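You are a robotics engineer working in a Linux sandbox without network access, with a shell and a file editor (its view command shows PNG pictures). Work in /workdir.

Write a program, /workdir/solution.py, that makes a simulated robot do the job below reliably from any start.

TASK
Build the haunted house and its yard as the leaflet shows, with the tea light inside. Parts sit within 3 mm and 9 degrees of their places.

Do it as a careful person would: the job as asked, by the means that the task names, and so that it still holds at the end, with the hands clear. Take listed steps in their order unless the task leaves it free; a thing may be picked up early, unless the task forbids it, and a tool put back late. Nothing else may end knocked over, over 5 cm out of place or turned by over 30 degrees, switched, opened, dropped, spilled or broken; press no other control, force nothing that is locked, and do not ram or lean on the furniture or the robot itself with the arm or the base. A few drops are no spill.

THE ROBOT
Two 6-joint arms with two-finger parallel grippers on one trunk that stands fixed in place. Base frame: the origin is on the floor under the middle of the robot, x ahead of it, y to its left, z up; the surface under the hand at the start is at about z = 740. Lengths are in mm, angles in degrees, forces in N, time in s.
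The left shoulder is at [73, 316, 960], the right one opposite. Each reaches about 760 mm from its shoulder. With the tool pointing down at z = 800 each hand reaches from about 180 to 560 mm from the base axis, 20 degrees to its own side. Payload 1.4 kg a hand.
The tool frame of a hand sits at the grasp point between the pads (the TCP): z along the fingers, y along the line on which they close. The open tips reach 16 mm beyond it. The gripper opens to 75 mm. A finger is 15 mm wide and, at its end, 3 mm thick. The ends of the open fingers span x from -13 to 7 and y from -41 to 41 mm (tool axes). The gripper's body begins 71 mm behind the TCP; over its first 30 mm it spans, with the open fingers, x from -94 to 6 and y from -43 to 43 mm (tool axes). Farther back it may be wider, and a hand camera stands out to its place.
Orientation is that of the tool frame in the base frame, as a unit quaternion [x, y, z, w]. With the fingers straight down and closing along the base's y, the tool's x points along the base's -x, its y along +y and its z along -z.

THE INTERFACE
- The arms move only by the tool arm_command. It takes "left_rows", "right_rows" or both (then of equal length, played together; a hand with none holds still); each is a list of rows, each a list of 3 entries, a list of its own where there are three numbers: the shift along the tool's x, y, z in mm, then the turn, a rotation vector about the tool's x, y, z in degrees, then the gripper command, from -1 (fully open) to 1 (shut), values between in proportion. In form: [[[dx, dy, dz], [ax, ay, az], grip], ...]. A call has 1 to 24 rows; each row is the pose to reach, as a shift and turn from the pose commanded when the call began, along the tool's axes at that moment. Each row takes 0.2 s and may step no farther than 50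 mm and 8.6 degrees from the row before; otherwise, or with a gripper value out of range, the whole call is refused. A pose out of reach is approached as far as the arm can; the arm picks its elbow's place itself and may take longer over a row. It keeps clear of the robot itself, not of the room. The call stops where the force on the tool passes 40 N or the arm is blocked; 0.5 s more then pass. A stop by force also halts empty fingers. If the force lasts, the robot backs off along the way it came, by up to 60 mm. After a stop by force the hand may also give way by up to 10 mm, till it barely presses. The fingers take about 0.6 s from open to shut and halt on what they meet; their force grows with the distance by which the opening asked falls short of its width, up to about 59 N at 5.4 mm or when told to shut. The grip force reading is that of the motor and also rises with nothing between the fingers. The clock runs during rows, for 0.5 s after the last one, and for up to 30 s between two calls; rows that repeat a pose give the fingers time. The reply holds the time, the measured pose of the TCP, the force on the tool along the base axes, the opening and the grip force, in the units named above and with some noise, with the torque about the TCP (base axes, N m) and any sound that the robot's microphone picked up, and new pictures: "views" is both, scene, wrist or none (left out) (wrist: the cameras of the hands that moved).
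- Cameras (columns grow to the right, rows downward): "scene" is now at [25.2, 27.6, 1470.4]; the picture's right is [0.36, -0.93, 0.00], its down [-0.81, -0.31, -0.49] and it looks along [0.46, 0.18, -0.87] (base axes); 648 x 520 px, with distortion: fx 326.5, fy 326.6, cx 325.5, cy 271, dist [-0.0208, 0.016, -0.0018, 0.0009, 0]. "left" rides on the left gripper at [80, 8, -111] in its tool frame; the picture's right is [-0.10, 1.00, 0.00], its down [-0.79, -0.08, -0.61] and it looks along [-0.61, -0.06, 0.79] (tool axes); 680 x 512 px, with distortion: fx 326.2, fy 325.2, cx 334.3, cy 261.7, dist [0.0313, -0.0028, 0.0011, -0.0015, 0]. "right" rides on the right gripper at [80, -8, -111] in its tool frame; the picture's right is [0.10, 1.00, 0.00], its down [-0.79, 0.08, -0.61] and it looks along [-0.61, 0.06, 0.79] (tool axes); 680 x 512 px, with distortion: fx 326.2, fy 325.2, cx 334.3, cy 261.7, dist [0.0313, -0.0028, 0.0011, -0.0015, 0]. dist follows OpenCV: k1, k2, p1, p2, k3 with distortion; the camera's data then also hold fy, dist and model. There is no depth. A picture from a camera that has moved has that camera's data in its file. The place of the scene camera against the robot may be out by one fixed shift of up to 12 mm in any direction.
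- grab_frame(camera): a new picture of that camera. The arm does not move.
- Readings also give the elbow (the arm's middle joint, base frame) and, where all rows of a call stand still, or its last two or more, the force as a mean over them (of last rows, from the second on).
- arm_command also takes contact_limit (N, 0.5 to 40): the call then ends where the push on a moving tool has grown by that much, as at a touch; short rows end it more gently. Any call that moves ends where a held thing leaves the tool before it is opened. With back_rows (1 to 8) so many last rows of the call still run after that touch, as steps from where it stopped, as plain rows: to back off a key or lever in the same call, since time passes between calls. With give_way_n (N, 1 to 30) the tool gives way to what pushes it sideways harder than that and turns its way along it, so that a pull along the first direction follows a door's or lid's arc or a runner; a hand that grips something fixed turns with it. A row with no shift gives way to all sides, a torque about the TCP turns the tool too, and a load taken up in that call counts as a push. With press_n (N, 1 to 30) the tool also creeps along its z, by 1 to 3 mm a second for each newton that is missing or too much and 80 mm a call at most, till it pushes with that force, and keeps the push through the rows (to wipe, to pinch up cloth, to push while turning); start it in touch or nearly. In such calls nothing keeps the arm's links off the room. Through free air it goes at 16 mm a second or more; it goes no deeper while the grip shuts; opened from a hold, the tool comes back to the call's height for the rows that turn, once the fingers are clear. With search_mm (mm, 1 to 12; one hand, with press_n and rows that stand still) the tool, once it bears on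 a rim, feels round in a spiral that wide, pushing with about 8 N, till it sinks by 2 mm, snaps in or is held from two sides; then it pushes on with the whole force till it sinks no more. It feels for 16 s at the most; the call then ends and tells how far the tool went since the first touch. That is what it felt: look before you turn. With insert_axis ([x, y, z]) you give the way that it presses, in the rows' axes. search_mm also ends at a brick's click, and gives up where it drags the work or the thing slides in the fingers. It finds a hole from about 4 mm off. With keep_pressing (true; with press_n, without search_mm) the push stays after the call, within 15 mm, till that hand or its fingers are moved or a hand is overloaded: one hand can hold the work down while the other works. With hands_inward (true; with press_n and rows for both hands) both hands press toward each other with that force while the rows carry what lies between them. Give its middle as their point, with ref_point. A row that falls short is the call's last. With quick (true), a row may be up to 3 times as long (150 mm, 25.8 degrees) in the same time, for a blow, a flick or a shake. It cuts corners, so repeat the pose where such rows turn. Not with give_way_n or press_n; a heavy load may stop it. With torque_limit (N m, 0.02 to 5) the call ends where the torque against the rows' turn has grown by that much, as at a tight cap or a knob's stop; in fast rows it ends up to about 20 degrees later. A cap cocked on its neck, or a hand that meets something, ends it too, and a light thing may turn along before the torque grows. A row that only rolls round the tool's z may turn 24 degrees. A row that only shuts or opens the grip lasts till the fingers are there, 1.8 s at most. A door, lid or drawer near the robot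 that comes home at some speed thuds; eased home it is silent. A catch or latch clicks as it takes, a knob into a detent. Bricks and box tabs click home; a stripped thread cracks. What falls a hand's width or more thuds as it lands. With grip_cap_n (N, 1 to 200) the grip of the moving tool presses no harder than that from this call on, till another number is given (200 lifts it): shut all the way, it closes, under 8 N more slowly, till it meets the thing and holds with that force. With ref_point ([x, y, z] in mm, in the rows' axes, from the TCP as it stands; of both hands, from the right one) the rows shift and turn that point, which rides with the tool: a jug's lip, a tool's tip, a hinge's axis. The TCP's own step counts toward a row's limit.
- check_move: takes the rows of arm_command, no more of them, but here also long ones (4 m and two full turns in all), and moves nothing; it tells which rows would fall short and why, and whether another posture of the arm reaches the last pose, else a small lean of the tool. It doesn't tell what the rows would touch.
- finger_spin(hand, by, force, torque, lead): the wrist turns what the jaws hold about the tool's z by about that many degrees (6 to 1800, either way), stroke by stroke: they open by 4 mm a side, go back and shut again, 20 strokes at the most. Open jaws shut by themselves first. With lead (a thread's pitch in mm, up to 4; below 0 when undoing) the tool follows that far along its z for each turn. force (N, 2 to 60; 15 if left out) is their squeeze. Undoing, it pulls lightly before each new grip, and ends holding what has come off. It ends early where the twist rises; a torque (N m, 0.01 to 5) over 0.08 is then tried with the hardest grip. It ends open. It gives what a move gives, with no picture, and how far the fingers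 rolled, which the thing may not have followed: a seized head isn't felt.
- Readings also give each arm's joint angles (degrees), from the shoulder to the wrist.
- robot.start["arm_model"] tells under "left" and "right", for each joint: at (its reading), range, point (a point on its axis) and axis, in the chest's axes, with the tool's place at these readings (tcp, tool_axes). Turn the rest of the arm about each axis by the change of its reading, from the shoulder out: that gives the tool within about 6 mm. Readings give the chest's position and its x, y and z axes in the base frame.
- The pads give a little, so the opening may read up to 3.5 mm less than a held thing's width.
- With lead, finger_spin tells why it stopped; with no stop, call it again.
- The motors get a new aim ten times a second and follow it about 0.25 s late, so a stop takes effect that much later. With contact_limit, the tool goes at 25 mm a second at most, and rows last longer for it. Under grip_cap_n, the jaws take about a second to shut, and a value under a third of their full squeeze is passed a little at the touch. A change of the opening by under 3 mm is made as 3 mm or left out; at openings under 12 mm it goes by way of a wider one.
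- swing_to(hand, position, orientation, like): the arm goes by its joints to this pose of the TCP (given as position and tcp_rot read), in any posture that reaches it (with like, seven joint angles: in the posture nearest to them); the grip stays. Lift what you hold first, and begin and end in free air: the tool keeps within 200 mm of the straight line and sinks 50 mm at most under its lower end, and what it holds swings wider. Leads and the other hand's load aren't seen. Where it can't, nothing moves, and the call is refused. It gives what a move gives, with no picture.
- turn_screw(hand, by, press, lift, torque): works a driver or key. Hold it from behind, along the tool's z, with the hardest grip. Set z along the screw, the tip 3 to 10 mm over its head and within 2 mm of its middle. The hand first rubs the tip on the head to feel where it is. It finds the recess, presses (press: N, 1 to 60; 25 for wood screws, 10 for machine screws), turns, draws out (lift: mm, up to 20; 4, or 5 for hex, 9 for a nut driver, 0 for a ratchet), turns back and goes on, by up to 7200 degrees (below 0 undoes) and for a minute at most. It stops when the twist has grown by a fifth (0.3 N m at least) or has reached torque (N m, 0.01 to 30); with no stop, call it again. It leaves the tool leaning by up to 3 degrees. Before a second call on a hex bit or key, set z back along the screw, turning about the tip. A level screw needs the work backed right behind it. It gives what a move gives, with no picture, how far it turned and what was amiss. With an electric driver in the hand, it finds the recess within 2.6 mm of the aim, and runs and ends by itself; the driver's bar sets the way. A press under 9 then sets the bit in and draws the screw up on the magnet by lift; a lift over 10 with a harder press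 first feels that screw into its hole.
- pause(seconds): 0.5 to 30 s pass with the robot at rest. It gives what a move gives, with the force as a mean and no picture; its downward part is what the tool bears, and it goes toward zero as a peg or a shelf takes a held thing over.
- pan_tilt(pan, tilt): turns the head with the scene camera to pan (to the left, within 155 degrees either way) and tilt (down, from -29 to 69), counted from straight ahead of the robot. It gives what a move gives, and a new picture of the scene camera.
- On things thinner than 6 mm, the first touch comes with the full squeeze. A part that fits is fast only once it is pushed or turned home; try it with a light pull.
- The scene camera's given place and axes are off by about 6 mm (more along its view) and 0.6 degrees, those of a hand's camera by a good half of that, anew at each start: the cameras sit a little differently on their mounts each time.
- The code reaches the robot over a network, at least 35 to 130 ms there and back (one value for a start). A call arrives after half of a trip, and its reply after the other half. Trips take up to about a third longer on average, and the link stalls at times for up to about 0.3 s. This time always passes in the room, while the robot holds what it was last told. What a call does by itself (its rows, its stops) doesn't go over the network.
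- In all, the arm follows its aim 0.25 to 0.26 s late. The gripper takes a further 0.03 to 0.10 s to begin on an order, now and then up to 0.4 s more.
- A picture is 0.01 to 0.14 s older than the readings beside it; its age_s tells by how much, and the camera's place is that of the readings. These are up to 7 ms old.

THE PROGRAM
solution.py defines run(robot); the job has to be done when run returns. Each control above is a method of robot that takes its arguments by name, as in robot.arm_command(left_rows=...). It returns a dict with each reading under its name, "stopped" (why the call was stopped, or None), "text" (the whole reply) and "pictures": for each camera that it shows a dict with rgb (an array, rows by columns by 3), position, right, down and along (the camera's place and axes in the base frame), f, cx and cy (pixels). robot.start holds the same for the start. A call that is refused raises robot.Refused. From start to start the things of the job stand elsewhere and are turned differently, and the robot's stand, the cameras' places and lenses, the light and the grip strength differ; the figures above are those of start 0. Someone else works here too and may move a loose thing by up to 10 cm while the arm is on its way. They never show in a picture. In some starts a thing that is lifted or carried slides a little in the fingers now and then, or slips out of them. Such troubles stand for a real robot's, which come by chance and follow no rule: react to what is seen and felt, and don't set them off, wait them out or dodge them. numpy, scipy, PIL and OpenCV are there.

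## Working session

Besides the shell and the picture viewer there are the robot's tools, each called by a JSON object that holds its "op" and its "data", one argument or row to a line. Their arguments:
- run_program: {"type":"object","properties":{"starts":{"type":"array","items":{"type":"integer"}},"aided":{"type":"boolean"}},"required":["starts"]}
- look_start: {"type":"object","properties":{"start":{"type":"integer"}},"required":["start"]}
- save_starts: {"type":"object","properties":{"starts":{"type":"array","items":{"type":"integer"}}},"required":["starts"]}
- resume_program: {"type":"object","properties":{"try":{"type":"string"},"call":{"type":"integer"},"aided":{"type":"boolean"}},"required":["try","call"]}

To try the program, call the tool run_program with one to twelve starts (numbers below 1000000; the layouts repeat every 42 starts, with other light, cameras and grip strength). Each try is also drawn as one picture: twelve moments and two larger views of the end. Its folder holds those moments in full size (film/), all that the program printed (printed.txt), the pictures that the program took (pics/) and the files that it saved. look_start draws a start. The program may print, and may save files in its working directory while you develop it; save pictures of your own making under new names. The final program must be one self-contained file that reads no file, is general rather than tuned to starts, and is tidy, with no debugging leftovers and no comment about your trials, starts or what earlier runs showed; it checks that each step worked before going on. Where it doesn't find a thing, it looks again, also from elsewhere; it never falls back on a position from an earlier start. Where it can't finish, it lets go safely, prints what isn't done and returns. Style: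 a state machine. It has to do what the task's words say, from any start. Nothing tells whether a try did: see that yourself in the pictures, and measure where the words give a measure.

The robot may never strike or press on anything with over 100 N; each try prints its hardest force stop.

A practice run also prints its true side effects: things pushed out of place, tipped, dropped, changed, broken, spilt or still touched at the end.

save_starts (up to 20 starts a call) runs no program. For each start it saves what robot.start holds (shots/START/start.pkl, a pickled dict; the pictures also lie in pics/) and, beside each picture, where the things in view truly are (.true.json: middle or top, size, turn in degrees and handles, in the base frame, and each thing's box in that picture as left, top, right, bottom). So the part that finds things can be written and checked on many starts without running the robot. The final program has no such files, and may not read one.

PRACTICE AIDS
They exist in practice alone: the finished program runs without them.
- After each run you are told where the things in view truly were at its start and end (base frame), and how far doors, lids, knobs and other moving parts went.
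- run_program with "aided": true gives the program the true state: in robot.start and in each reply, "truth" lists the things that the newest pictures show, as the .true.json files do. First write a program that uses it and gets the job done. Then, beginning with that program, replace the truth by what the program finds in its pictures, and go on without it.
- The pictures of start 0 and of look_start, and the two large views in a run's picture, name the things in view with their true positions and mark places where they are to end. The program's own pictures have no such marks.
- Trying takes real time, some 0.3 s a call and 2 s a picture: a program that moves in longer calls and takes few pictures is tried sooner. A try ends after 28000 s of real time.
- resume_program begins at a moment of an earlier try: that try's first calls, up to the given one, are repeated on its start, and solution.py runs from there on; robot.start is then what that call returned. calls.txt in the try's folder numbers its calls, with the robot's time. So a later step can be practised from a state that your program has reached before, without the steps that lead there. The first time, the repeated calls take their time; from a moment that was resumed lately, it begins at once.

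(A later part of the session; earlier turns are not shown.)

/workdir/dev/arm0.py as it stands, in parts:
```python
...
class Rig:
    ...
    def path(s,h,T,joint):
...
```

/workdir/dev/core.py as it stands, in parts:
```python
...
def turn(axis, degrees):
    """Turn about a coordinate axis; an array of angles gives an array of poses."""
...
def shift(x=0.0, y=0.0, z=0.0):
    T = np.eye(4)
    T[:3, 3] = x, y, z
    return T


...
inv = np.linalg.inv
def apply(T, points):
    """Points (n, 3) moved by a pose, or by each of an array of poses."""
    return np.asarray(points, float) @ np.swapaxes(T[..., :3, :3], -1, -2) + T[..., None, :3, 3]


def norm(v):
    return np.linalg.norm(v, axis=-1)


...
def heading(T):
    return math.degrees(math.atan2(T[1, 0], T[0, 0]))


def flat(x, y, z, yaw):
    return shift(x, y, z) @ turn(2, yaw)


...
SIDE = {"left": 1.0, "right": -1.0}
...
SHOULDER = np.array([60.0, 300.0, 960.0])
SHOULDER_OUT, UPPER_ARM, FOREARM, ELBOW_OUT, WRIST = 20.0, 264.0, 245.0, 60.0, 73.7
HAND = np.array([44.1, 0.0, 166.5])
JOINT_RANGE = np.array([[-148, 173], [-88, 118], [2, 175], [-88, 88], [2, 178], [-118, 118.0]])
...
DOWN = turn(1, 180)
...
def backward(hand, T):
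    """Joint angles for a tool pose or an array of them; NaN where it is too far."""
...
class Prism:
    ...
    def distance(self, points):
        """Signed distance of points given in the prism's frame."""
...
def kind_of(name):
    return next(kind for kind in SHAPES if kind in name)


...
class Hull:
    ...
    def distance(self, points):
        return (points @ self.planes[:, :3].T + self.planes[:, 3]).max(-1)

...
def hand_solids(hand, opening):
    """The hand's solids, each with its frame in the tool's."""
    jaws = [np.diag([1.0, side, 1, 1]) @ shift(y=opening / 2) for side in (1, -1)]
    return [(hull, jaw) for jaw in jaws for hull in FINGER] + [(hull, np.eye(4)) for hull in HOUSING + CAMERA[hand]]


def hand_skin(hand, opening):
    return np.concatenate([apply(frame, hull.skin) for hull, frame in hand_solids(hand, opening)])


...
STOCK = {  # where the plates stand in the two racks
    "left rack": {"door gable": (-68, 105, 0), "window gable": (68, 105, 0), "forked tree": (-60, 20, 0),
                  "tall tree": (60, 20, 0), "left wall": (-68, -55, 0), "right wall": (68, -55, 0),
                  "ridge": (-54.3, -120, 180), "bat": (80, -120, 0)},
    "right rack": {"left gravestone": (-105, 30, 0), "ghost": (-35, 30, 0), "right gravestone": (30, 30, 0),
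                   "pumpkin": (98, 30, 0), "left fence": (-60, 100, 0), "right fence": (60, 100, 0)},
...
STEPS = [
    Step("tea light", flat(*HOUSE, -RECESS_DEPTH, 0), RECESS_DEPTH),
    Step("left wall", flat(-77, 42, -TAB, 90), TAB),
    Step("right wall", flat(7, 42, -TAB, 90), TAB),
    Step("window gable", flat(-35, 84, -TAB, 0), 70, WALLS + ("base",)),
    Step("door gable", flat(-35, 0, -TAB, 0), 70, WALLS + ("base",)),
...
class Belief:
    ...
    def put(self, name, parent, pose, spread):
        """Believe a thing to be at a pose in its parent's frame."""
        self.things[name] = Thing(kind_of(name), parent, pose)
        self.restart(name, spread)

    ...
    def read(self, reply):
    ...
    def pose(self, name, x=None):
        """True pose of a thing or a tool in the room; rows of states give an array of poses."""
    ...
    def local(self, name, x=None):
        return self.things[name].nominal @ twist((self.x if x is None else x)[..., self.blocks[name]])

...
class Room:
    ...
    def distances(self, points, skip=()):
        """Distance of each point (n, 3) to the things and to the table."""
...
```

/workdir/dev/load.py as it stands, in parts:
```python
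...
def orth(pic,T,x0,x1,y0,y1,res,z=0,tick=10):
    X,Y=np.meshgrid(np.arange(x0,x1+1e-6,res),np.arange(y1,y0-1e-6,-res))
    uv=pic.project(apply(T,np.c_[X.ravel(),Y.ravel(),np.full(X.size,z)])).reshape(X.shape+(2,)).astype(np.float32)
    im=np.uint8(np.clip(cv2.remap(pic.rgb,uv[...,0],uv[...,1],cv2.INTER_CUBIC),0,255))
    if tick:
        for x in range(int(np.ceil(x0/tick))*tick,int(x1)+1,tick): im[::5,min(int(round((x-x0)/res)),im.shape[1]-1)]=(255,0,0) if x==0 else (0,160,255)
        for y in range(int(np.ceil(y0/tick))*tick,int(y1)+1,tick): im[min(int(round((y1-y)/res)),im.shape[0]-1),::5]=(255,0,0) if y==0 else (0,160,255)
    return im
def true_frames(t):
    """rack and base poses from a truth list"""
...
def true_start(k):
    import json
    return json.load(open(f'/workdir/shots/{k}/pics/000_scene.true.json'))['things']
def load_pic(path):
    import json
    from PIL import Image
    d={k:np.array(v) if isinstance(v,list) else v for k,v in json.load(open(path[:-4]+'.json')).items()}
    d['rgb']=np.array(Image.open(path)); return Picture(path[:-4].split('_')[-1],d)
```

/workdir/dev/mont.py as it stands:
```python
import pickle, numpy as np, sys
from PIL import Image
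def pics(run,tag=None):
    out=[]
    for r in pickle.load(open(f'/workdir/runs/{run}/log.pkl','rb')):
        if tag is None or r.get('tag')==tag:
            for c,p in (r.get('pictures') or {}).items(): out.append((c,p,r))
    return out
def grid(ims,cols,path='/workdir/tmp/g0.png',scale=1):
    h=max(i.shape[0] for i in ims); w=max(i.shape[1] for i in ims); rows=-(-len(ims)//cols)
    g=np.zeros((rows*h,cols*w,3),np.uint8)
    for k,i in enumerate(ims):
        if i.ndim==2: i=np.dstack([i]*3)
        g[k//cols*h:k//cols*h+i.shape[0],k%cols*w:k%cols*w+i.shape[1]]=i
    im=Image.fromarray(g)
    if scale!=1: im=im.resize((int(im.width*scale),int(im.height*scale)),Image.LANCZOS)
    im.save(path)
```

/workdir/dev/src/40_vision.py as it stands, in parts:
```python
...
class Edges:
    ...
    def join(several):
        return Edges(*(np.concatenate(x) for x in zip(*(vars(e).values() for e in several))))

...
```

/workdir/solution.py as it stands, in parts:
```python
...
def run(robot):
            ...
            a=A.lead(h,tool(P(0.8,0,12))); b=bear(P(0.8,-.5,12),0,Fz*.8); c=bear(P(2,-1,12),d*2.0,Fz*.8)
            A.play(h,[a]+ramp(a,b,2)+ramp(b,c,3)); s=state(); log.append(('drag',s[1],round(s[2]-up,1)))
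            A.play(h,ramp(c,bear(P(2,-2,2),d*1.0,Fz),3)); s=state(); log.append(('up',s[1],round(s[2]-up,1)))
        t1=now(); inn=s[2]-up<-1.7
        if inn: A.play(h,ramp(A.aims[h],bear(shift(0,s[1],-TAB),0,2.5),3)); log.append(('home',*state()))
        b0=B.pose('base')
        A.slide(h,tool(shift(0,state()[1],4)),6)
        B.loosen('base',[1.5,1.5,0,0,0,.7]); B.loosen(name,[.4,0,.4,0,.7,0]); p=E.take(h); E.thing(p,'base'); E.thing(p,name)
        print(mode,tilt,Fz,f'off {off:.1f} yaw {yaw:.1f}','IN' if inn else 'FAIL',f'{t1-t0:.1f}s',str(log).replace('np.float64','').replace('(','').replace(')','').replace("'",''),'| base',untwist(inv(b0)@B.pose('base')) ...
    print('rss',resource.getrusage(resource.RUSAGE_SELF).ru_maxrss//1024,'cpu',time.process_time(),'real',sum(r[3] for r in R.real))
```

View /workdir/tmp/g1.png

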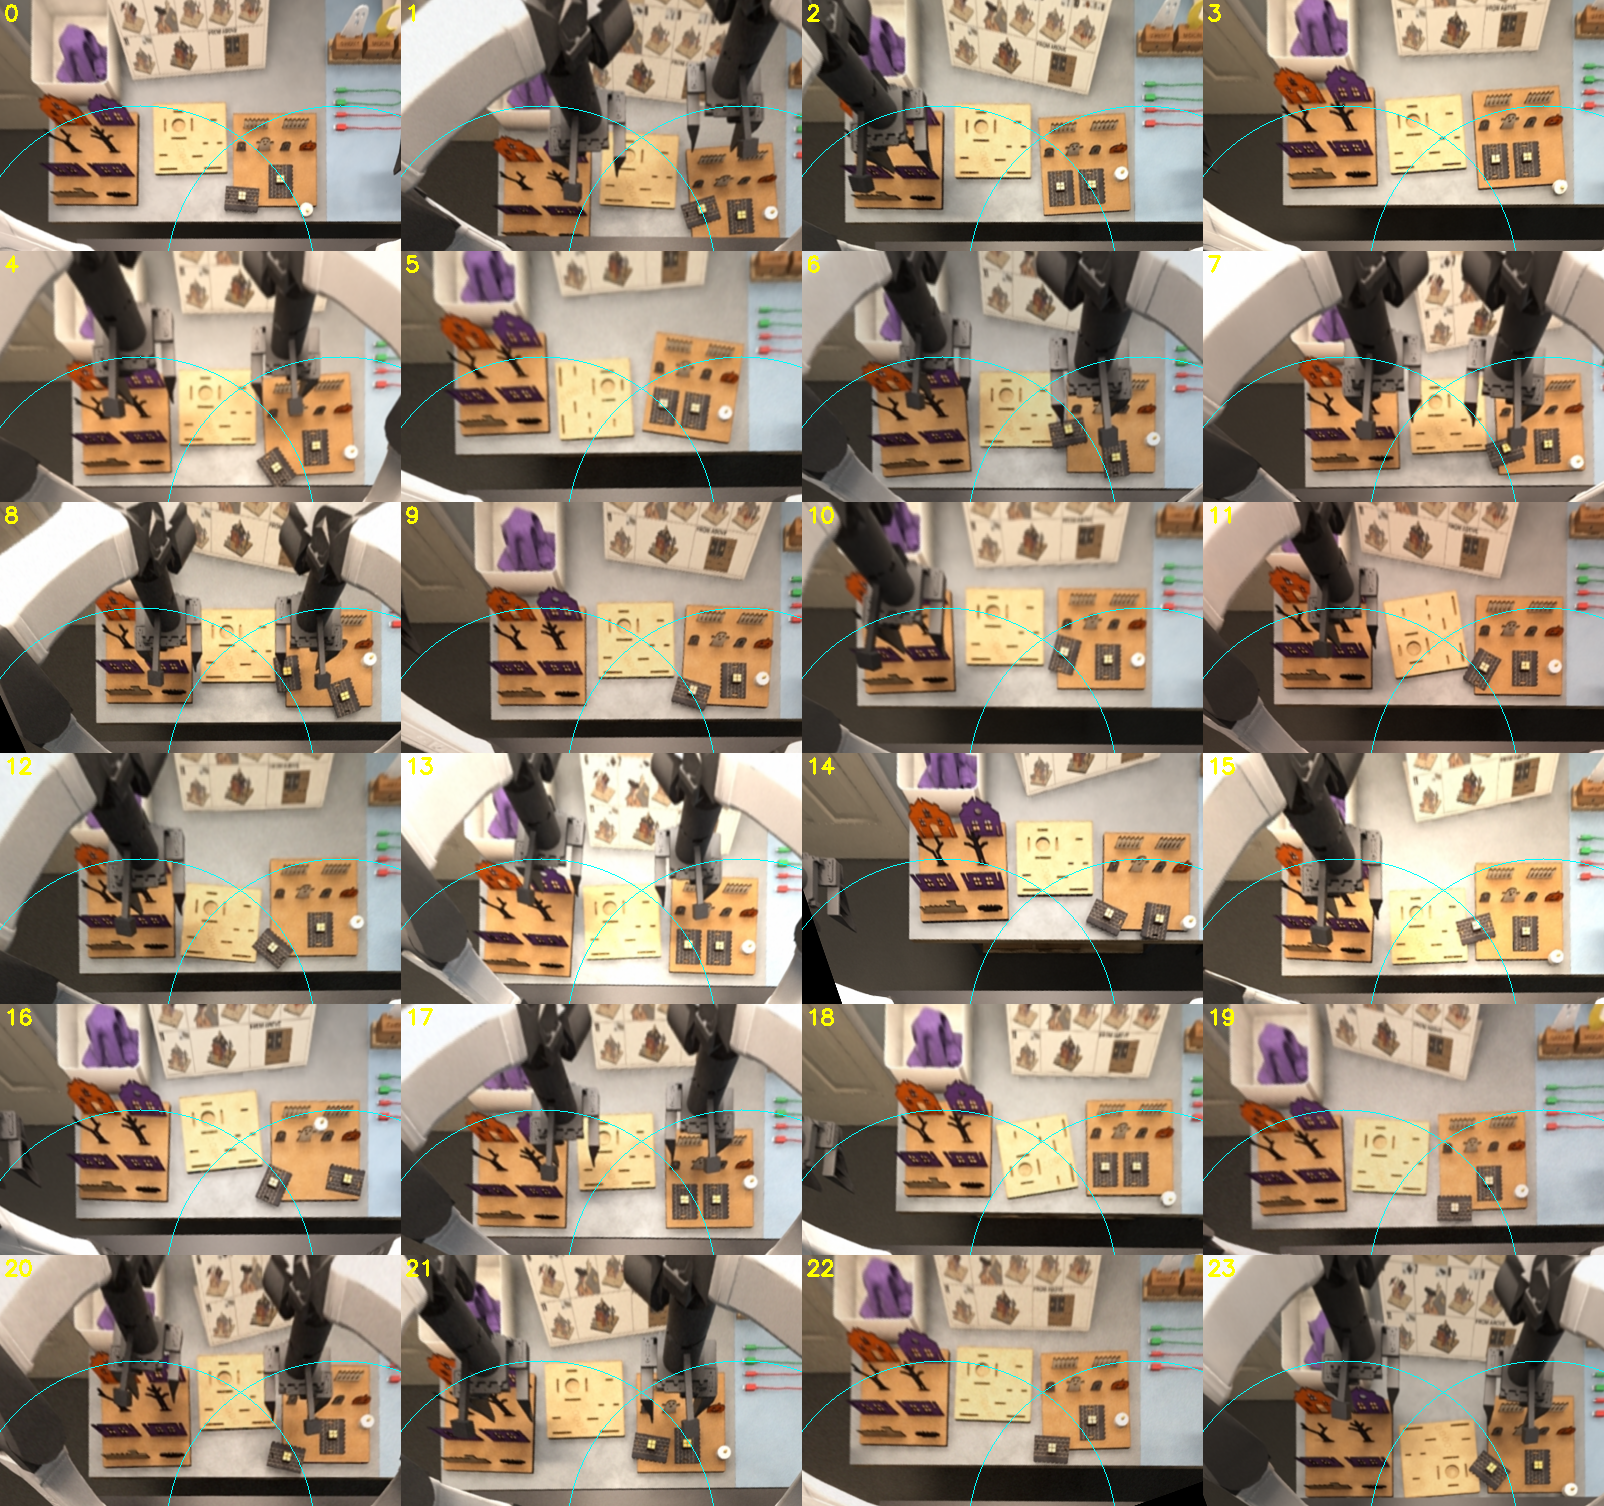

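View /workdir/tmp/g0.png

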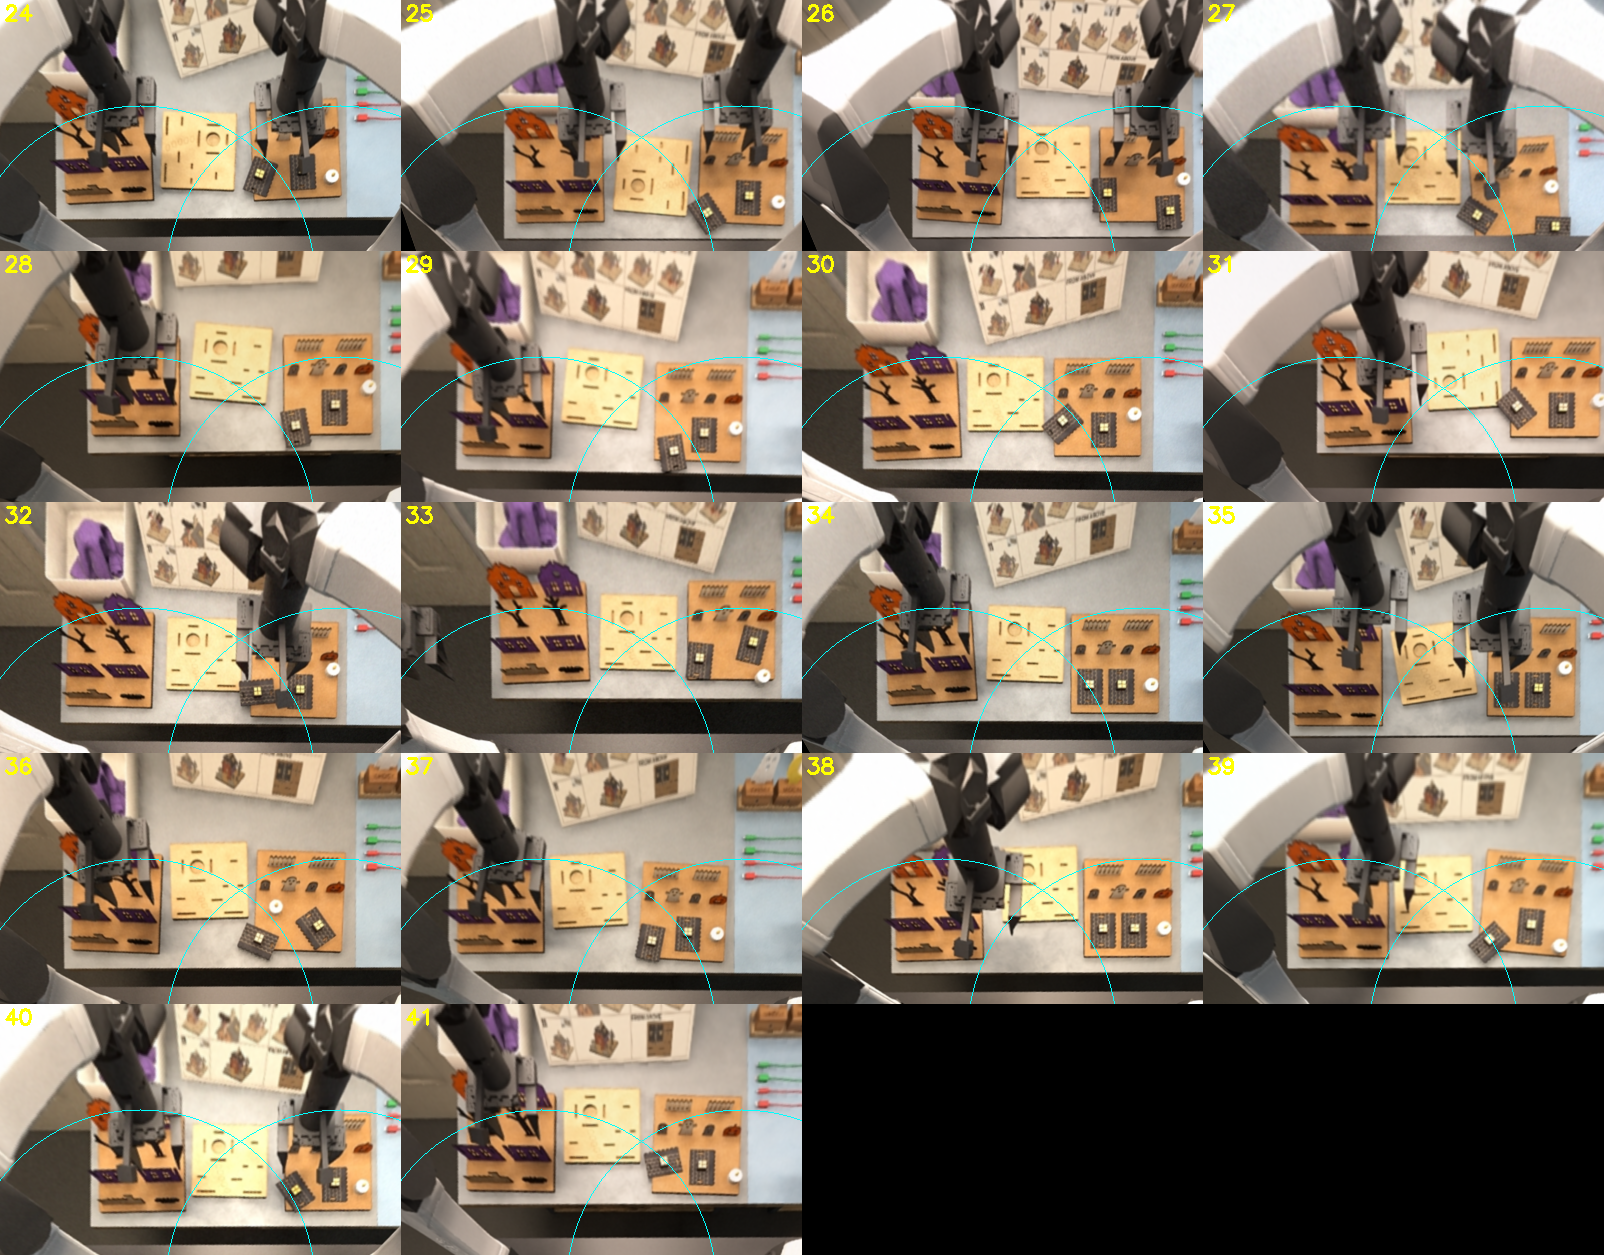

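```bash
cd /workdir/dev; cat > reach.py <<'E'
from load import *
GR={'wall':[(0,62),(25,62),(-25,62)],'gable':[(0,100),(25,82),(-25,82)],'ridge':[(0,30),(-35,45),(16,30)],'bat':[(0,30),(20,28),(-20,28)],'forked':[(0,52),(0,58)],'tall':[(0,80),(0,98)],
    'grave':[(0,36)],'ghost':[(0,52)],'pumpkin':[(0,36)],'fence':[(0,33),(19,33),(-19,33)]}
def cands(name):
    pts=next(v for k,v in GR.items() if k in name)
    return np.array([shift(x,0,z)@turn(1,t)@turn(2,f)@DOWN for x,z in pts for t in range(-80,81,10) for f in (0,180)])
def reachmm(h,T):
    s=SIDE[h]; w=T[...,:3,3]-T[...,:3,:3]@HAND-SHOULDER*(1,s,1); az=np.degrees(np.arctan2(w[...,1],w[...,0])); L=turn(2,-az)@T
    pitch=np.arctan2(L[...,0,2],L[...,2,2]); out=norm(w[...,:2])-SHOULDER_OUT-WRIST*np.sin(pitch); up=w[...,2]-WRIST*np.cos(pitch)
    m=516.2-np.hypot(out,up); q=backward(h,T); j=np.minimum(q-JOINT_RANGE[:,0],JOINT_RANGE[:,1]-q).min(-1)
    lean=np.degrees(np.arcsin(np.clip(-L[...,1,2],-1,1))); rest=turn(0,-lean)@turn(1,-np.degrees(pitch))@L; roll=np.degrees(np.arctan2(rest[...,1,0],rest[...,0,0]))
    return np.where(m>0,np.minimum(m,np.nan_to_num(j,nan=0)*3),np.minimum(m,(118-abs(roll))*3))
def handclear(B,h,tools,opening,skip):
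    r=Room(B); pts=apply(tools,hand_skin(h,opening)); return r.distances(pts.reshape(-1,3),skip).reshape(pts.shape[:2]).min(1)
steps=[s for s in STEPS if 'roof' not in s.name and 'tea' not in s.name]
pre={}
for i,s in enumerate(steps):
    B=Belief(); B.read(pickle.load(open('/workdir/shots/0/start.pkl','rb')))
    B.put('base',None,shift(z=752),[0]*6)
    for t in STEPS[:[x.name for x in STEPS].index(s.name)]: B.put(t.name,'base',t.place,[0]*6)
    r=next(r for r in STOCK if s.name in STOCK[r]); B2=Belief(); B2.arms=B.arms; B2.put(r,None,shift(z=752),[0]*6)
    for t in steps[i:]:
        if t.name in STOCK[r]: x,y,w=STOCK[r][t.name]; B2.put(t.name,r,flat(x,y,-8,w),[0]*6)
    G=cands(s.name)
    for h in SIDE:
        okp=handclear(B2,h,B2.pose(s.name)@G,20,[s.name])>4
        for f in ((0,) if s.name=='ridge' else (0,180)):
            P=s.place@turn(2,f); ok=okp&(handclear(B,h,shift(z=752)@P@G,12,[])>3)
            pre[s.name,h,f]=(r,B2.local(s.name)@G[ok],P@G[ok],B2.local(s.name)@G[okp])
    print(s.name,[len(v[1]) for k,v in pre.items() if k[0]==s.name],end='; ')
pickle.dump(pre,open('pre.pkl','wb'))
print()
for k in range(42):
    F=true_frames(true_start(k)); row=[]; 
    for s in steps:
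        best=-999; pk=-999
        for (n,h,f),(r,a,b,c) in pre.items():
            if n==s.name and len(a):
                best=max(best,np.minimum(reachmm(h,F[r]@a),reachmm(h,F['base']@b)).max()); pk=max(pk,reachmm(h,F[r]@c).max())
        if best<12: row.append(f'{s.name[:1]}{s.name.split()[-1][:4]} {best:.0f}'+(f'(pick {pk:.0f})' if pk<12 else ''))
    print(k,F['base'][:2,3].round(),round(heading(F['base'])+90),', '.join(row))
E
time python reach.py
```

```text
left wall [60, 63, 60, 63]; right wall [81, 78, 81, 78]; window gable [37, 37, 37, 37]; door gable [50, 50, 50, 50]; ridge [51, 51]; bat [10, 10, 10, 10]; forked tree [4, 26, 4, 26]; tall tree [41, 41, 41, 41]; pumpkin [9, 4, 9, 4]; ghost [8, 8, 8, 8]; left gravestone [2, 6, 2, 6]; right gravestone [11, 9, 11, 9]; left fence [54, 48, 54, 48]; right fence [56, 53, 56, 53]; 
0 [504. 149.] 1 wgabl 5, rridg -17, ftree -17
1 [390.  17.] -3 ftree -23, ppump -38
2 [486. 149.] 0 rridg -6, ftree -0
3 [503.  67.] 4 wgabl -11(pick -11), dgabl -8(pick -4), ftree -56, ppump 11, lfenc 1(pick 1), rfenc -4(pick -4)
4 [425.  60.] 0 ftree -21, ppump -2
5 [450. 129.] -87 wgabl -18(pick -18), dgabl -6(pick 3), gghos -50, lfenc -61
6 [425.  60.] 0 ftree -21, ppump 5
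7 [406. -34.] 2 ftree -56
8 [475.  10.] 0 wgabl 11, ftree -63, ppump -1
9 [478.   8.] 1 wgabl 11, ftree -67, ppump 5
10 [525. 110.] 0 wgabl -17(pick -1), dgabl 9, rridg 4, ftree -52, lfenc 6(pick 6), rfenc 4(pick 4)
11 [500.  45.] 100 wgabl -3(pick -3), dgabl -2(pick 4), ftree -45, ppump -24, lgrav -123, rgrav -117
12 [392.  64.] -5 ftree 11
13 [383.  63.] 3 ftree 9, ppump 9
14 [586. -40.] 1 wgabl -66(pick -50), dgabl -58(pick -58), ftree -181, ttree 6, gghos -74, lfenc -21(pick -21), rfenc -20(pick -20)
15 [389.  52.] 2 ftree -2, ppump 11
16 [496.  60.] 5 rridg 10, ftree -54, ppump 11
17 [447.  68.] 3 ftree -25, ppump 2
18 [465.  15.] 100 wgabl 0(pick 1), dgabl -3(pick -2), ftree -23, lgrav -103, rgrav -119, lfenc 4(pick 4), rfenc 0(pick 0)
19 [457. 163.] -4 rridg 3
20 [498.   3.] 2 ftree -86
21 [455. 167.] 1 rridg -17
22 [535. 162.] -2 wgabl -33(pick -9), rridg -7, ftree -38, lgrav 2, lfenc 1(pick 1), rfenc 8(pick 8)
23 [303.  15.] 184 rgrav 4
24 [443. 115.] 268 gghos -50
25 [383. -49.] 85 ftree -9, lgrav -3, rgrav -10
26 [425. -40.] 0 ftree -58
27 [394.  65.] 0 ftree 5, ppump -15
28 [551.  16.] -6 wgabl -42(pick -3), dgabl -3(pick -2), ftree -117, ppump -6, gghos -21, rfenc 9(pick 9)
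29 [491. 109.] -5 wgabl 0, rridg -5, ftree -19
30 [470. 119.] 1 ftree -2
31 [539. -42.] 94 ftree -91, ppump -13, lgrav -161, rgrav -128, lfenc 9(pick 9), rfenc 11(pick 11)
32 [454. 108.] -1 ftree -2
33 [488.   5.] -1 wgabl -5(pick 3), dgabl -3(pick -3), ftree -76, ppump -0, gghos -31, lfenc 4(pick 4), rfenc 0(pick 0)
34 [471.  51.] -2 ftree -35, ppump 11
35 [410.  11.] 9 ftree -49
36 [500. 109.] 1 rridg -4, ftree -31
37 [491. 167.] 3 rridg -0, ftree -0
38 [508.  -2.] 1 wgabl -3, ftree -97
39 [458.  12.] 1 ftree -49, ppump 8, gghos 7
40 [443.  22.] -1 ftree -30, ppump -17, gghos 11
41 [525. 110.] 0 wgabl -14(pick 6), rridg 4, ftree -52
real	0m6.216s
user	0m6.114s
sys	0m0.231s
```

```bash
cd /workdir/dev; cat > reach2.py <<'E'
exec(open('reach.py').read().split('pre={}')[0])
pre=pickle.load(open('pre.pkl','rb'))
own={s.name:('left' if s.name in STOCK['left rack'] else 'right') for s in steps}
F=true_frames(true_start(4))
for yaw in (0,-15,15,90,180,270):
    print('yaw',yaw,'  y=',list(range(200,-101,-50)))
    for x in range(470,279,-40):
        row=[]
        for y in range(200,-101,-50):
            Bp=flat(x,y,752,yaw-90); worst=(999,'')
            for s in steps:
                best=max(np.minimum(reachmm(h,F[r]@a)+30,reachmm(h,Bp@b)).max() for (n,h,f),(r,a,b,c) in pre.items() if n==s.name and h==own[n] and len(a))
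                worst=min(worst,(best,s.name[:1]+s.name.split()[-1][:3]))
            row.append(f'{worst[0]:5.0f} {worst[1]}')
        print(x,' '.join(row))
E
time python reach2.py
python - <<'E'
import sys; sys.path.insert(0,'/workdir/dev')
from load import *
for k in range(42):
    F=true_frames(true_start(k)); 
    print(k,*[f"{F[n][0,3]:.0f},{F[n][1,3]:.0f},{heading(F[n])+90:.0f}" for n in ('left rack','base','right rack','roof')],end=' | ' if k%2==0 else '\n')
E
```

```text
yaw 0   y= [200, 150, 100, 50, 0, -50, -100]
470  -192 ggho  -149 ggho  -107 ggho   -67 ggho   -65 ftre   -97 ftre  -132 ftre
430  -173 ggho  -129 ggho   -86 ggho   -44 ggho   -38 ftre   -69 ftre  -104 ftre
390  -156 ggho  -111 ggho   -67 ggho   -23 ggho   -37 ftre   -58 ftre   -79 ftre
350  -141 ggho   -95 ggho   -49 ggho    -4 ggho   -11 ftre   -50 ftre   -77 ftre
310  -128 ggho   -81 ggho   -34 ggho    12 ggho    13 ftre   -28 ftre   -70 ftre
yaw -15   y= [200, 150, 100, 50, 0, -50, -100]
470  -217 ggho  -176 ggho  -135 ggho   -95 ggho   -58 ggho   -90 ftre  -126 ftre
430  -197 ggho  -154 ggho  -112 ggho   -71 ggho   -32 ggho   -63 ftre  -100 ftre
390  -179 ggho  -135 ggho   -91 ggho   -49 ggho    -8 ftre   -37 ftre   -75 ftre
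350  -162 ggho  -117 ggho   -72 ggho   -29 ggho     0 ftre   -29 ftre   -52 ftre
310  -148 ggho  -101 ggho   -55 ggho   -10 ggho    23 ftre   -20 ftre   -48 ftre
yaw 15   y= [200, 150, 100, 50, 0, -50, -100]
470  -161 ggho  -118 ggho   -75 ggho   -57 ftre   -69 ftre   -99 ftre  -132 ftre
430  -143 ggho   -99 ggho   -55 ggho   -42 ftre   -74 ftre   -88 ftre  -104 ftre
390  -127 ggho   -82 ggho   -37 ggho   -11 ftre   -44 ftre   -80 ftre  -106 ftre
350  -114 ggho   -67 ggho   -21 ggho    18 ftre   -17 ftre   -54 ftre   -93 ftre
310  -102 ggho   -54 ggho    -7 ggho    28 ppum    10 ftre   -29 ftre   -70 ftre
yaw 90   y= [200, 150, 100, 50, 0, -50, -100]
470  -220 lgra  -189 lgra  -161 lgra  -134 lgra  -111 lgra   -97 rgra   -81 rgra
430  -190 lgra  -158 lgra  -128 lgra  -100 lgra   -81 rgra   -60 rgra   -67 ftre
390  -161 lgra  -127 lgra   -95 lgra   -70 rgra   -46 rgra   -24 rgra   -35 ftre
350  -132 lgra   -97 lgra   -64 lgra   -39 rgra   -12 rgra    12 rgra    -4 ftre
310  -105 lgra   -69 lgra   -39 rgra    -7 rgra    22 rgra    48 rgra    26 ftre
yaw 180   y= [200, 150, 100, 50, 0, -50, -100]
470  -261 lgra  -219 lgra  -179 lgra  -140 lgra  -102 lgra   -66 lgra   -32 lgra
430  -240 lgra  -197 lgra  -156 lgra  -115 lgra   -76 lgra   -38 lgra    -7 rgra
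390  -220 lgra  -177 lgra  -134 lgra   -92 lgra   -57 rgra   -17 rgra    21 rgra
350  -202 lgra  -158 lgra  -113 lgra   -76 rgra   -34 rgra     7 rgra    47 rgra
310  -186 lgra  -140 lgra   -99 rgra   -57 rgra   -13 rgra    29 rgra    63 lwal
yaw 270   y= [200, 150, 100, 50, 0, -50, -100]
470  -239 ggho  -205 ggho  -172 ggho  -141 ggho  -112 ggho   -87 ggho   -64 ggho
430  -212 ggho  -176 ggho  -142 ggho  -109 ggho   -79 ggho   -52 ggho   -28 ggho
390  -186 ggho  -148 ggho  -113 ggho   -79 ggho   -48 ggho   -19 ggho     6 rrid
350  -161 ggho  -122 ggho   -85 ggho   -50 ggho   -17 ggho    14 ggho    15 rrid
310  -138 ggho   -98 ggho   -59 ggho   -22 ggho    13 ggho    28 ppum    28 ppum
0 441,444,-0 504,149,1 435,-115,0 315,-12,265 | 1 309,294,-1 390,17,-3 318,-264,5 267,-166,-72
2 429,430,-1 486,149,0 415,-125,3 341,-48,3 | 3 492,347,2 503,67,4 491,-211,4 417,-135,4
4 375,333,2 425,60,0 371,-208,3 239,-110,34 | 5 496,398,2 450,129,-87 480,-161,-9 423,-71,-9
6 379,340,4 425,60,0 385,-215,0 358,-86,-79 | 7 389,245,1 406,-34,2 378,-310,2 299,-203,-72
8 448,281,-0 475,10,0 435,-265,0 386,-133,7 | 9 431,289,-0 478,8,1 428,-264,-3 321,-157,254
10 478,392,2 525,110,0 491,-175,0 442,-61,-15 | 11 485,335,-0 500,45,100 469,-232,-0 394,-126,151
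12 435,335,0 392,64,-5 435,-215,0 307,-87,49 | 13 366,343,-3 383,63,3 375,-213,-1 307,-132,-1
14 542,233,2 586,-40,1 515,-316,-1 409,-197,244 | 15 433,347,-3 389,52,2 433,-220,0 382,-89,-75
16 441,346,-2 496,60,5 437,-218,0 336,-90,-24 | 17 367,344,-1 447,68,3 370,-211,1 298,-132,1
18 485,285,-0 465,15,100 493,-266,1 422,-187,1 | 19 435,437,2 457,163,-4 437,-115,1 289,-28,89
20 419,273,1 498,3,2 431,-264,-0 295,-143,77 | 21 391,448,-2 455,167,1 385,-115,0 314,-26,260
22 496,430,-1 535,162,-2 486,-112,2 339,-11,267 | 23 335,285,0 303,15,184 345,-261,0 269,-138,231
24 438,387,2 443,115,268 445,-173,2 364,-63,-20 | 25 387,229,1 383,-49,85 384,-319,-2 263,-206,34
26 386,241,-4 425,-40,0 385,-315,0 320,-203,181 | 27 335,335,0 394,65,0 335,-211,5 243,-95,57
28 487,299,-1 551,16,-6 484,-269,0 356,-167,10 | 29 429,390,-1 491,109,-5 425,-179,-1 301,-105,190
30 419,388,3 470,119,1 433,-156,0 383,-50,-48 | 31 462,244,2 539,-42,94 485,-315,0 418,-196,40
32 437,394,-1 454,108,-1 410,-167,-1 331,-53,95 | 33 486,286,2 488,5,-1 493,-273,-0 402,-171,-6
34 442,336,4 471,51,-2 412,-213,0 342,-133,0 | 35 369,297,-0 410,11,9 395,-279,-1 326,-198,-1
36 437,384,-3 500,109,1 438,-159,-2 323,-37,247 | 37 444,435,1 491,167,3 427,-121,-3 329,-26,169
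38 427,301,1 508,-2,1 435,-265,0 365,-185,0 | 39 418,276,-0 458,12,1 430,-261,-6 318,-148,-48
40 433,289,1 443,22,-1 436,-275,0 342,-172,34 | 41 476,382,-1 525,110,0 467,-173,-2 406,-73,101
real	0m4.198s
user	0m4.214s
sys	0m0.083s
```

```bash
cd /workdir/dev; cat > reach3.py <<'E'
exec(open('reach.py').read().split('pre={}')[0])
TABW={'wall':38,'door':46,'window':30,'ridge':127,'bat':16.6,'forked':20,'tall':33,'grave':15,'ghost':24,'pumpkin':31.4,'fence':54.4}
tw=lambda n:next(v for k,v in TABW.items() if k in n)
pre={}; rd=pickle.load(open('/workdir/shots/0/start.pkl','rb'))
for i,s in enumerate(steps):
    B=Belief(); B.read(rd); B.put('base',None,shift(z=752),[0]*6)
    for t in STEPS[:[x.name for x in STEPS].index(s.name)]: B.put(t.name,'base',t.place,[0]*6)
    r=next(r for r in STOCK if s.name in STOCK[r]); B2=Belief(); B2.arms=B.arms; B2.put(r,None,shift(z=752),[0]*6)
    for t in steps[i:]:
        if t.name in STOCK[r]: x,y,w=STOCK[r][t.name]; B2.put(t.name,r,flat(x,y,-8,w),[0]*6)
    G=cands(s.name)
    spots=[(r,B2.local(s.name),B2),('base',s.place,B)]+[('base',t.place,B) for t in steps[i+1:] if t.stroke==TAB and tw(t.name)>=tw(s.name)]
    pre[s.name]=(G,[(p,L,{(h,f):handclear(b,h,shift(z=752)@L@turn(2,f)@G,12,[s.name])>3 for h in SIDE for f in (0,180)}) for p,L,b in spots])
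def margins(F,s):
    G,spots=pre[s.name]; M=[]
    for j,(p,L,ok) in enumerate(spots):
        M.append({(h,f):np.where(ok[h,f],np.max([reachmm(h,F[p]@L@turn(2,f)@turn(0,a)@G) for a in ((-2.5,2.5) if j==0 else (0,))],0),-999) for h in SIDE for f in (0,180)})
    hop=lambda a,b:max(np.minimum(M[a][h,0],M[b][h,f]).max() for h in SIDE for f in ((0,) if s.name=='ridge' else (0,180)))
    one=hop(0,1); two=max([min(hop(0,j),hop(j,1)) for j in range(2,len(spots))],default=-999) if one<10 else one
    return one,two,max(M[0][h,0].max() for h in SIDE)
for k in range(42):
    F0=true_frames(true_start(k)); lim=min(F0[r][0,3] for r in STOCK)-145+85; mx=max(0,F0['base'][0,3]-lim)
    for pull in (0,45,mx):
        if pull>mx: continue
        F=dict(F0); F['base']=shift(-pull)@F0['base']; row=[]; bad=False
        for s in steps:
            one,two,pk=margins(F,s); n=f'{s.name[:1]}{s.name.split()[-1][:3]}'
            if pk<8: row.append(f'{n}:pick{pk:.0f}')
            elif max(one,two)<8: row.append(f'{n}:{max(one,two):.0f}'); bad=True
            elif one<8: row.append(n+'*')
        print(k if pull==0 else '   ',f'[{pull:.0f}]','ok' if not bad else 'X',' '.join(row),end='' if bad and pull!=mx else '\n')
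        if not bad: break
E
time python reach3.py
```

```text
0 [0] X wgab:5 rrid:-14 ftre*    [45] X rrid:-5 ftre*    [129] ok 
1 [0] ok ftre* ppum*
2 [0] X rrid:-3 ftre*    [45] X rrid:-0    [131] ok 
3 [0] ok wgab:pick2 dgab* ftre*
4 [0] ok ftre* ppum*
5 [0] X wgab:pick-4 dgab* ggho:2 lfen:-2    [30] X wgab:pick-4 dgab* ggho* lfen:7
6 [0] ok ftre*
7 [0] ok ftre*
8 [0] ok ftre* ppum*
9 [0] ok ftre* ppum*
10 [0] X wgab:-11 rrid:5 ftre*    [45] ok ftre*
11 [0] X ftre:-45 ppum:-24 lgra:-123 rgra:-78    [45] X ftre:-3 lgra:-82 rgra:-71    [91] X lgra:-40 rgra:-45
12 [0] ok 
13 [0] ok 
14 [0] X wgab:pick-38 dgab:pick-45 ftre:-41 ggho* lfen:pick-9 rfen:pick-9    [45] X wgab:pick-38 dgab:pick-45 ftre:5 ggho* lfen:pick-9 rfen:pick-9    [131] ok wgab:pick-38 dgab:pick-45 ftre* lfen:pick-9 rfen:pick-9
15 [0] ok ftre*
16 [0] ok ftre*
17 [0] ok ftre* ppum*
18 [0] X ftre:-23 lgra:-103 rgra:-65    [40] X lgra:-67 rgra:-58
19 [0] X rrid:6    [45] ok 
20 [0] ok ftre*
21 [0] X rrid:-14    [45] X rrid:-14    [130] X rrid:3
22 [0] X wgab:pick4 rrid:-5 ftre:-3 lgra*    [45] X wgab:pick4 rrid:4 ftre*    [109] ok wgab:pick4
23 [0] ok 
24 [0] X ggho:-1    [45] ok ggho*
25 [0] X ftre:-4 lgra:-3 rgra:-10    [45] ok 
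26 [0] ok ftre*
27 [0] ok ftre* ppum*
28 [0] ok wgab* dgab* ftre* ppum* ggho*
29 [0] X wgab* rrid:-2 ftre*    [45] ok ftre*
30 [0] ok ftre*
31 [0] X ftre:-91 ppum:-13 lgra:-161 rgra:-128    [45] X ftre:-84 lgra:-121 rgra:-101    [137] X ftre:-4 lgra:-37 rgra:-44
32 [0] ok ftre*
33 [0] ok wgab* ftre* ppum* ggho*
34 [0] ok ftre*
35 [0] ok ftre*
36 [0] X rrid:-1 ftre*    [45] ok ftre*
37 [0] X rrid:-0 ftre*    [45] X rrid:6    [124] ok 
38 [0] ok wgab* ftre*
39 [0] ok ftre*
40 [0] ok ftre* ppum*
41 [0] X wgab:-11 rrid:4 ftre*    [45] ok ftre*
real	0m17.709s
user	0m16.885s
sys	0m0.475s
```

```bash
cd /workdir/dev; cat > hov.py <<'E'
exec(open('reach.py').read().split('pre={}')[0])
rd=pickle.load(open('/workdir/shots/0/start.pkl','rb'))
PAD=np.array([(x,0,z) for x in (-4,1,5.5) for z in (0,4,8,12)])
def allg(name,step):
    pr=SHAPES[kind_of(name)][0]; (x0,z0,_),(x1,z1,_)=pr.box
    P=np.array([shift(x,0,z) for x in np.arange(-80,81,step) for z in np.arange(-8,z1+8,step) if x0-8<x<x1+8])
    R=np.array([turn(1,t)@turn(2,f)@DOWN for t in range(-180,180,10) for f in (0,180)])
    G=(P[:,None]@R).reshape(-1,4,4); pts=apply(inv(pr.frame)@G,PAD)
    cover=(pr.distance(pts)<-1.0+0*pts[...,0]).mean(1)
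    return G[cover>0.66]
# 2D field of the hand
X,Z=np.meshgrid(np.arange(-200,200,1.),np.arange(-260,140,1.),indexing='ij')
m=np.zeros(X.shape,np.uint8)
for hull,f in hand_solids('left',4):
    c=apply(f,hull.corners)[:,[2,0]]+(260,200); cv2.fillConvexPoly(m,cv2.convexHull(np.int32(np.round(c))),1)
field=cv2.distanceTransform(1-m,cv2.DIST_L2,5)
cs=cv2.findContours(m,cv2.RETR_EXTERNAL,cv2.CHAIN_APPROX_NONE)[0][0][:,0]; cs=cs-(260,200)
keep=[cs[0]]
for c in cs:
    if norm(c-keep[-1])>max(5,0.18*norm(c)): keep.append(c)
out=np.array([(c[1],0,c[0]) for c in keep]+[(-94,0,-66),(6.5,0,15.5),(-5,0,15.5)]); print(len(out))
def apart(A,Bs):
    def one(T):
        p=apply(T,out); return field[np.clip(np.int32(p[...,0]+200.5),0,399),np.clip(np.int32(p[...,2]+260.5),0,399)].min(1)
    T=inv(A)@Bs; return np.minimum(one(T),one(inv(T)))
desc=lambda G:(G[0,3].round(),G[2,3].round(),round(math.degrees(math.atan2(-G[0,2],-G[2,2]))),int(G[1,1].round()))
for i,s in enumerate(steps):
    if s.name not in sys.argv[1:]: continue
    B=Belief(); B.read(rd); B.put('base',None,shift(z=752),[0]*6)
    for t in STEPS[:[x.name for x in STEPS].index(s.name)]: B.put(t.name,'base',t.place,[0]*6)
    r=next(r for r in STOCK if s.name in STOCK[r]); B2=Belief(); B2.arms=B.arms; B2.put(r,None,shift(z=752),[0]*6)
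    for t in steps[i:]:
        if t.name in STOCK[r]: x,y,w=STOCK[r][t.name]; B2.put(t.name,r,flat(x,y,-8,w),[0]*6)
    G=allg(s.name,4 if 'grave' in s.name else 6); G=G[G[:,2,2]<0.1]
    pk=G[np.concatenate([handclear(B2,'right',B2.pose(s.name)@g,20,[s.name])>4 for g in np.array_split(G,20)])]
    C=G[abs(apply(G,[(0,0,5)])[:,0,0])<6]; pl=C[handclear(B,'left',shift(z=752)@s.place@C,12,[])>3]
    D=np.array([apart(g,pk) for g in pl])
    print(s.name,len(G),len(pk),len(pl),'best',D.max())
    for j in np.argsort(-D.max(1))[:60:12]: print('   ',desc(pl[j]),desc(pk[D[j].argmax()]),D[j].max())
E
time python hov.py "forked tree" ghost pumpkin "left gravestone" "right gravestone" ridge "window gable" "left fence" 2>&1 | sed 's/np.float64//g'
```

```text
50
window gable 8926 3827 523 best 69.375206
    ((-8.0), (112.0), -90, 1) ((40.0), (34.0), 50, 1) 69.375206
    ((-2.0), (112.0), -80, 1) ((40.0), (34.0), 50, 1) 64.18451
    ((-2.0), (112.0), -60, 1) ((40.0), (34.0), 50, 1) 62.913185
    ((-8.0), (100.0), -80, 1) ((40.0), (28.0), 40, 1) 59.725586
    ((-8.0), (94.0), -50, -1) ((40.0), (28.0), 40, 1) 57.0
ridge 4362 1028 271 best 48.575195
    ((10.0), (34.0), 90, -1) ((-62.0), (34.0), -10, -1) 48.575195
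    ((-8.0), (10.0), -50, 1) ((64.0), (28.0), 30, 1) 44.9938
    ((-8.0), (40.0), -50, 1) ((64.0), (28.0), 40, 1) 43.34729
    ((-8.0), (16.0), -60, 1) ((64.0), (28.0), 30, 1) 42.172092
    ((-8.0), (22.0), -70, 1) ((64.0), (28.0), 30, 1) 41.34729
forked tree 531 80 50 best 43.0
    ((4.0), (28.0), 40, 1) ((-32.0), (88.0), -80, 1) 43.0
    ((-2.0), (34.0), 30, 1) ((-32.0), (88.0), -80, 1) 29.959694
    ((-2.0), (28.0), 10, 1) ((-32.0), (82.0), -80, -1) 17.0
    ((-2.0), (40.0), 40, -1) ((-32.0), (82.0), -80, -1) 2.8
    ((4.0), (40.0), 30, -1) ((-32.0), (82.0), -80, -1) 0.0
pumpkin 1417 328 64 best 5.1969
    ((10.0), (40.0), 60, -1) ((-20.0), (40.0), -20, -1) 5.1969
    ((-2.0), (28.0), 40, 1) ((-20.0), (28.0), 0, 1) 0.0
    ((-2.0), (46.0), 20, 1) ((-20.0), (28.0), 0, 1) 0.0
    ((4.0), (34.0), -10, 1) ((-20.0), (28.0), 0, 1) 0.0
    ((4.0), (40.0), 40, 1) ((-20.0), (28.0), 0, 1) 0.0
ghost 1599 652 116 best 20.0
    ((-8.0), (64.0), -50, -1) ((16.0), (28.0), 40, 1) 20.0
    ((-8.0), (34.0), -50, -1) ((10.0), (64.0), 40, 1) 13.0
    ((-2.0), (58.0), -60, 1) ((16.0), (28.0), 40, 1) 10.0
    ((-2.0), (28.0), -30, -1) ((16.0), (58.0), 50, 1) 7.5906997
    ((-2.0), (64.0), -30, -1) ((16.0), (28.0), 40, 1) 4.1969
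left gravestone 1692 458 108 best 6.0
    ((8.0), (48.0), 40, 1) ((-12.0), (28.0), -40, -1) 6.0
    ((4.0), (44.0), 50, -1) ((-12.0), (28.0), -40, -1) 1.0
    ((0.0), (32.0), 50, -1) ((-12.0), (28.0), -50, 1) 0.0
    ((4.0), (28.0), 30, 1) ((-12.0), (28.0), -50, 1) 0.0
    ((0.0), (40.0), 30, 1) ((-12.0), (28.0), -50, 1) 0.0
right gravestone 1692 518 169 best 6.0
    ((8.0), (48.0), 40, 1) ((-12.0), (28.0), -40, -1) 6.0
    ((8.0), (32.0), 50, 1) ((-8.0), (48.0), -40, 1) 1.0
    ((-4.0), (36.0), 20, -1) ((-12.0), (28.0), -50, 1) 0.0
    ((0.0), (36.0), 10, -1) ((-12.0), (28.0), -50, 1) 0.0
    ((-4.0), (44.0), 20, -1) ((-12.0), (28.0), -50, 1) 0.0
left fence 2342 505 122 best 20.0
    ((4.0), (28.0), 30, 1) ((-38.0), (40.0), -60, 1) 20.0
    ((-8.0), (40.0), -60, 1) ((34.0), (40.0), 30, 1) 14.0
    ((-2.0), (28.0), -40, -1) ((34.0), (40.0), 50, -1) 13.0
    ((-2.0), (40.0), 30, 1) ((-38.0), (40.0), -60, 1) 9.0
    ((-2.0), (40.0), -50, -1) ((34.0), (40.0), 30, 1) 8.196899
real	0m18.552s
user	0m21.583s
sys	0m0.376s
```

```bash
cd /workdir/dev
python - <<'E'
import sys; sys.path.insert(0,'/workdir/dev')
from load import *
import json
print(json.load(open('/workdir/shots/0/pics/000_scene.true.json'))['things'][15], json.load(open('/workdir/shots/0/pics/000_scene.true.json'))['things'][0])
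ims=[]
for k in (0,3,9,14,16,18,22,33,36,23,31,13):
    p=load_pic(f'/workdir/shots/{k}/pics/000_scene.png'); F=true_frames(true_start(k))
    T=inv(p.given)@F['right rack']
    ims.append(orth(p,T,-220,200,-220,130,1.05,tick=0))
grid(ims,4)
E
```

```text
{'name': 'roof board', 'centre': [310.0, -12.0, 763.0], 'size': [74.0, 104.0, 20.0], 'yaw': 175.0, 'tilt': 0, 'foot_top_z': [753.0, 773.0], 'box': [357, 309, 408, 354]} {'name': 'yard base', 'centre': [504.0, 149.0, 746.0], 'size': [228.0, 220.0, 12.0], 'yaw': -89.0, 'tilt': 0, 'foot_top_z': [740.0, 752.0], 'box': [293, 209, 396, 296]}
```

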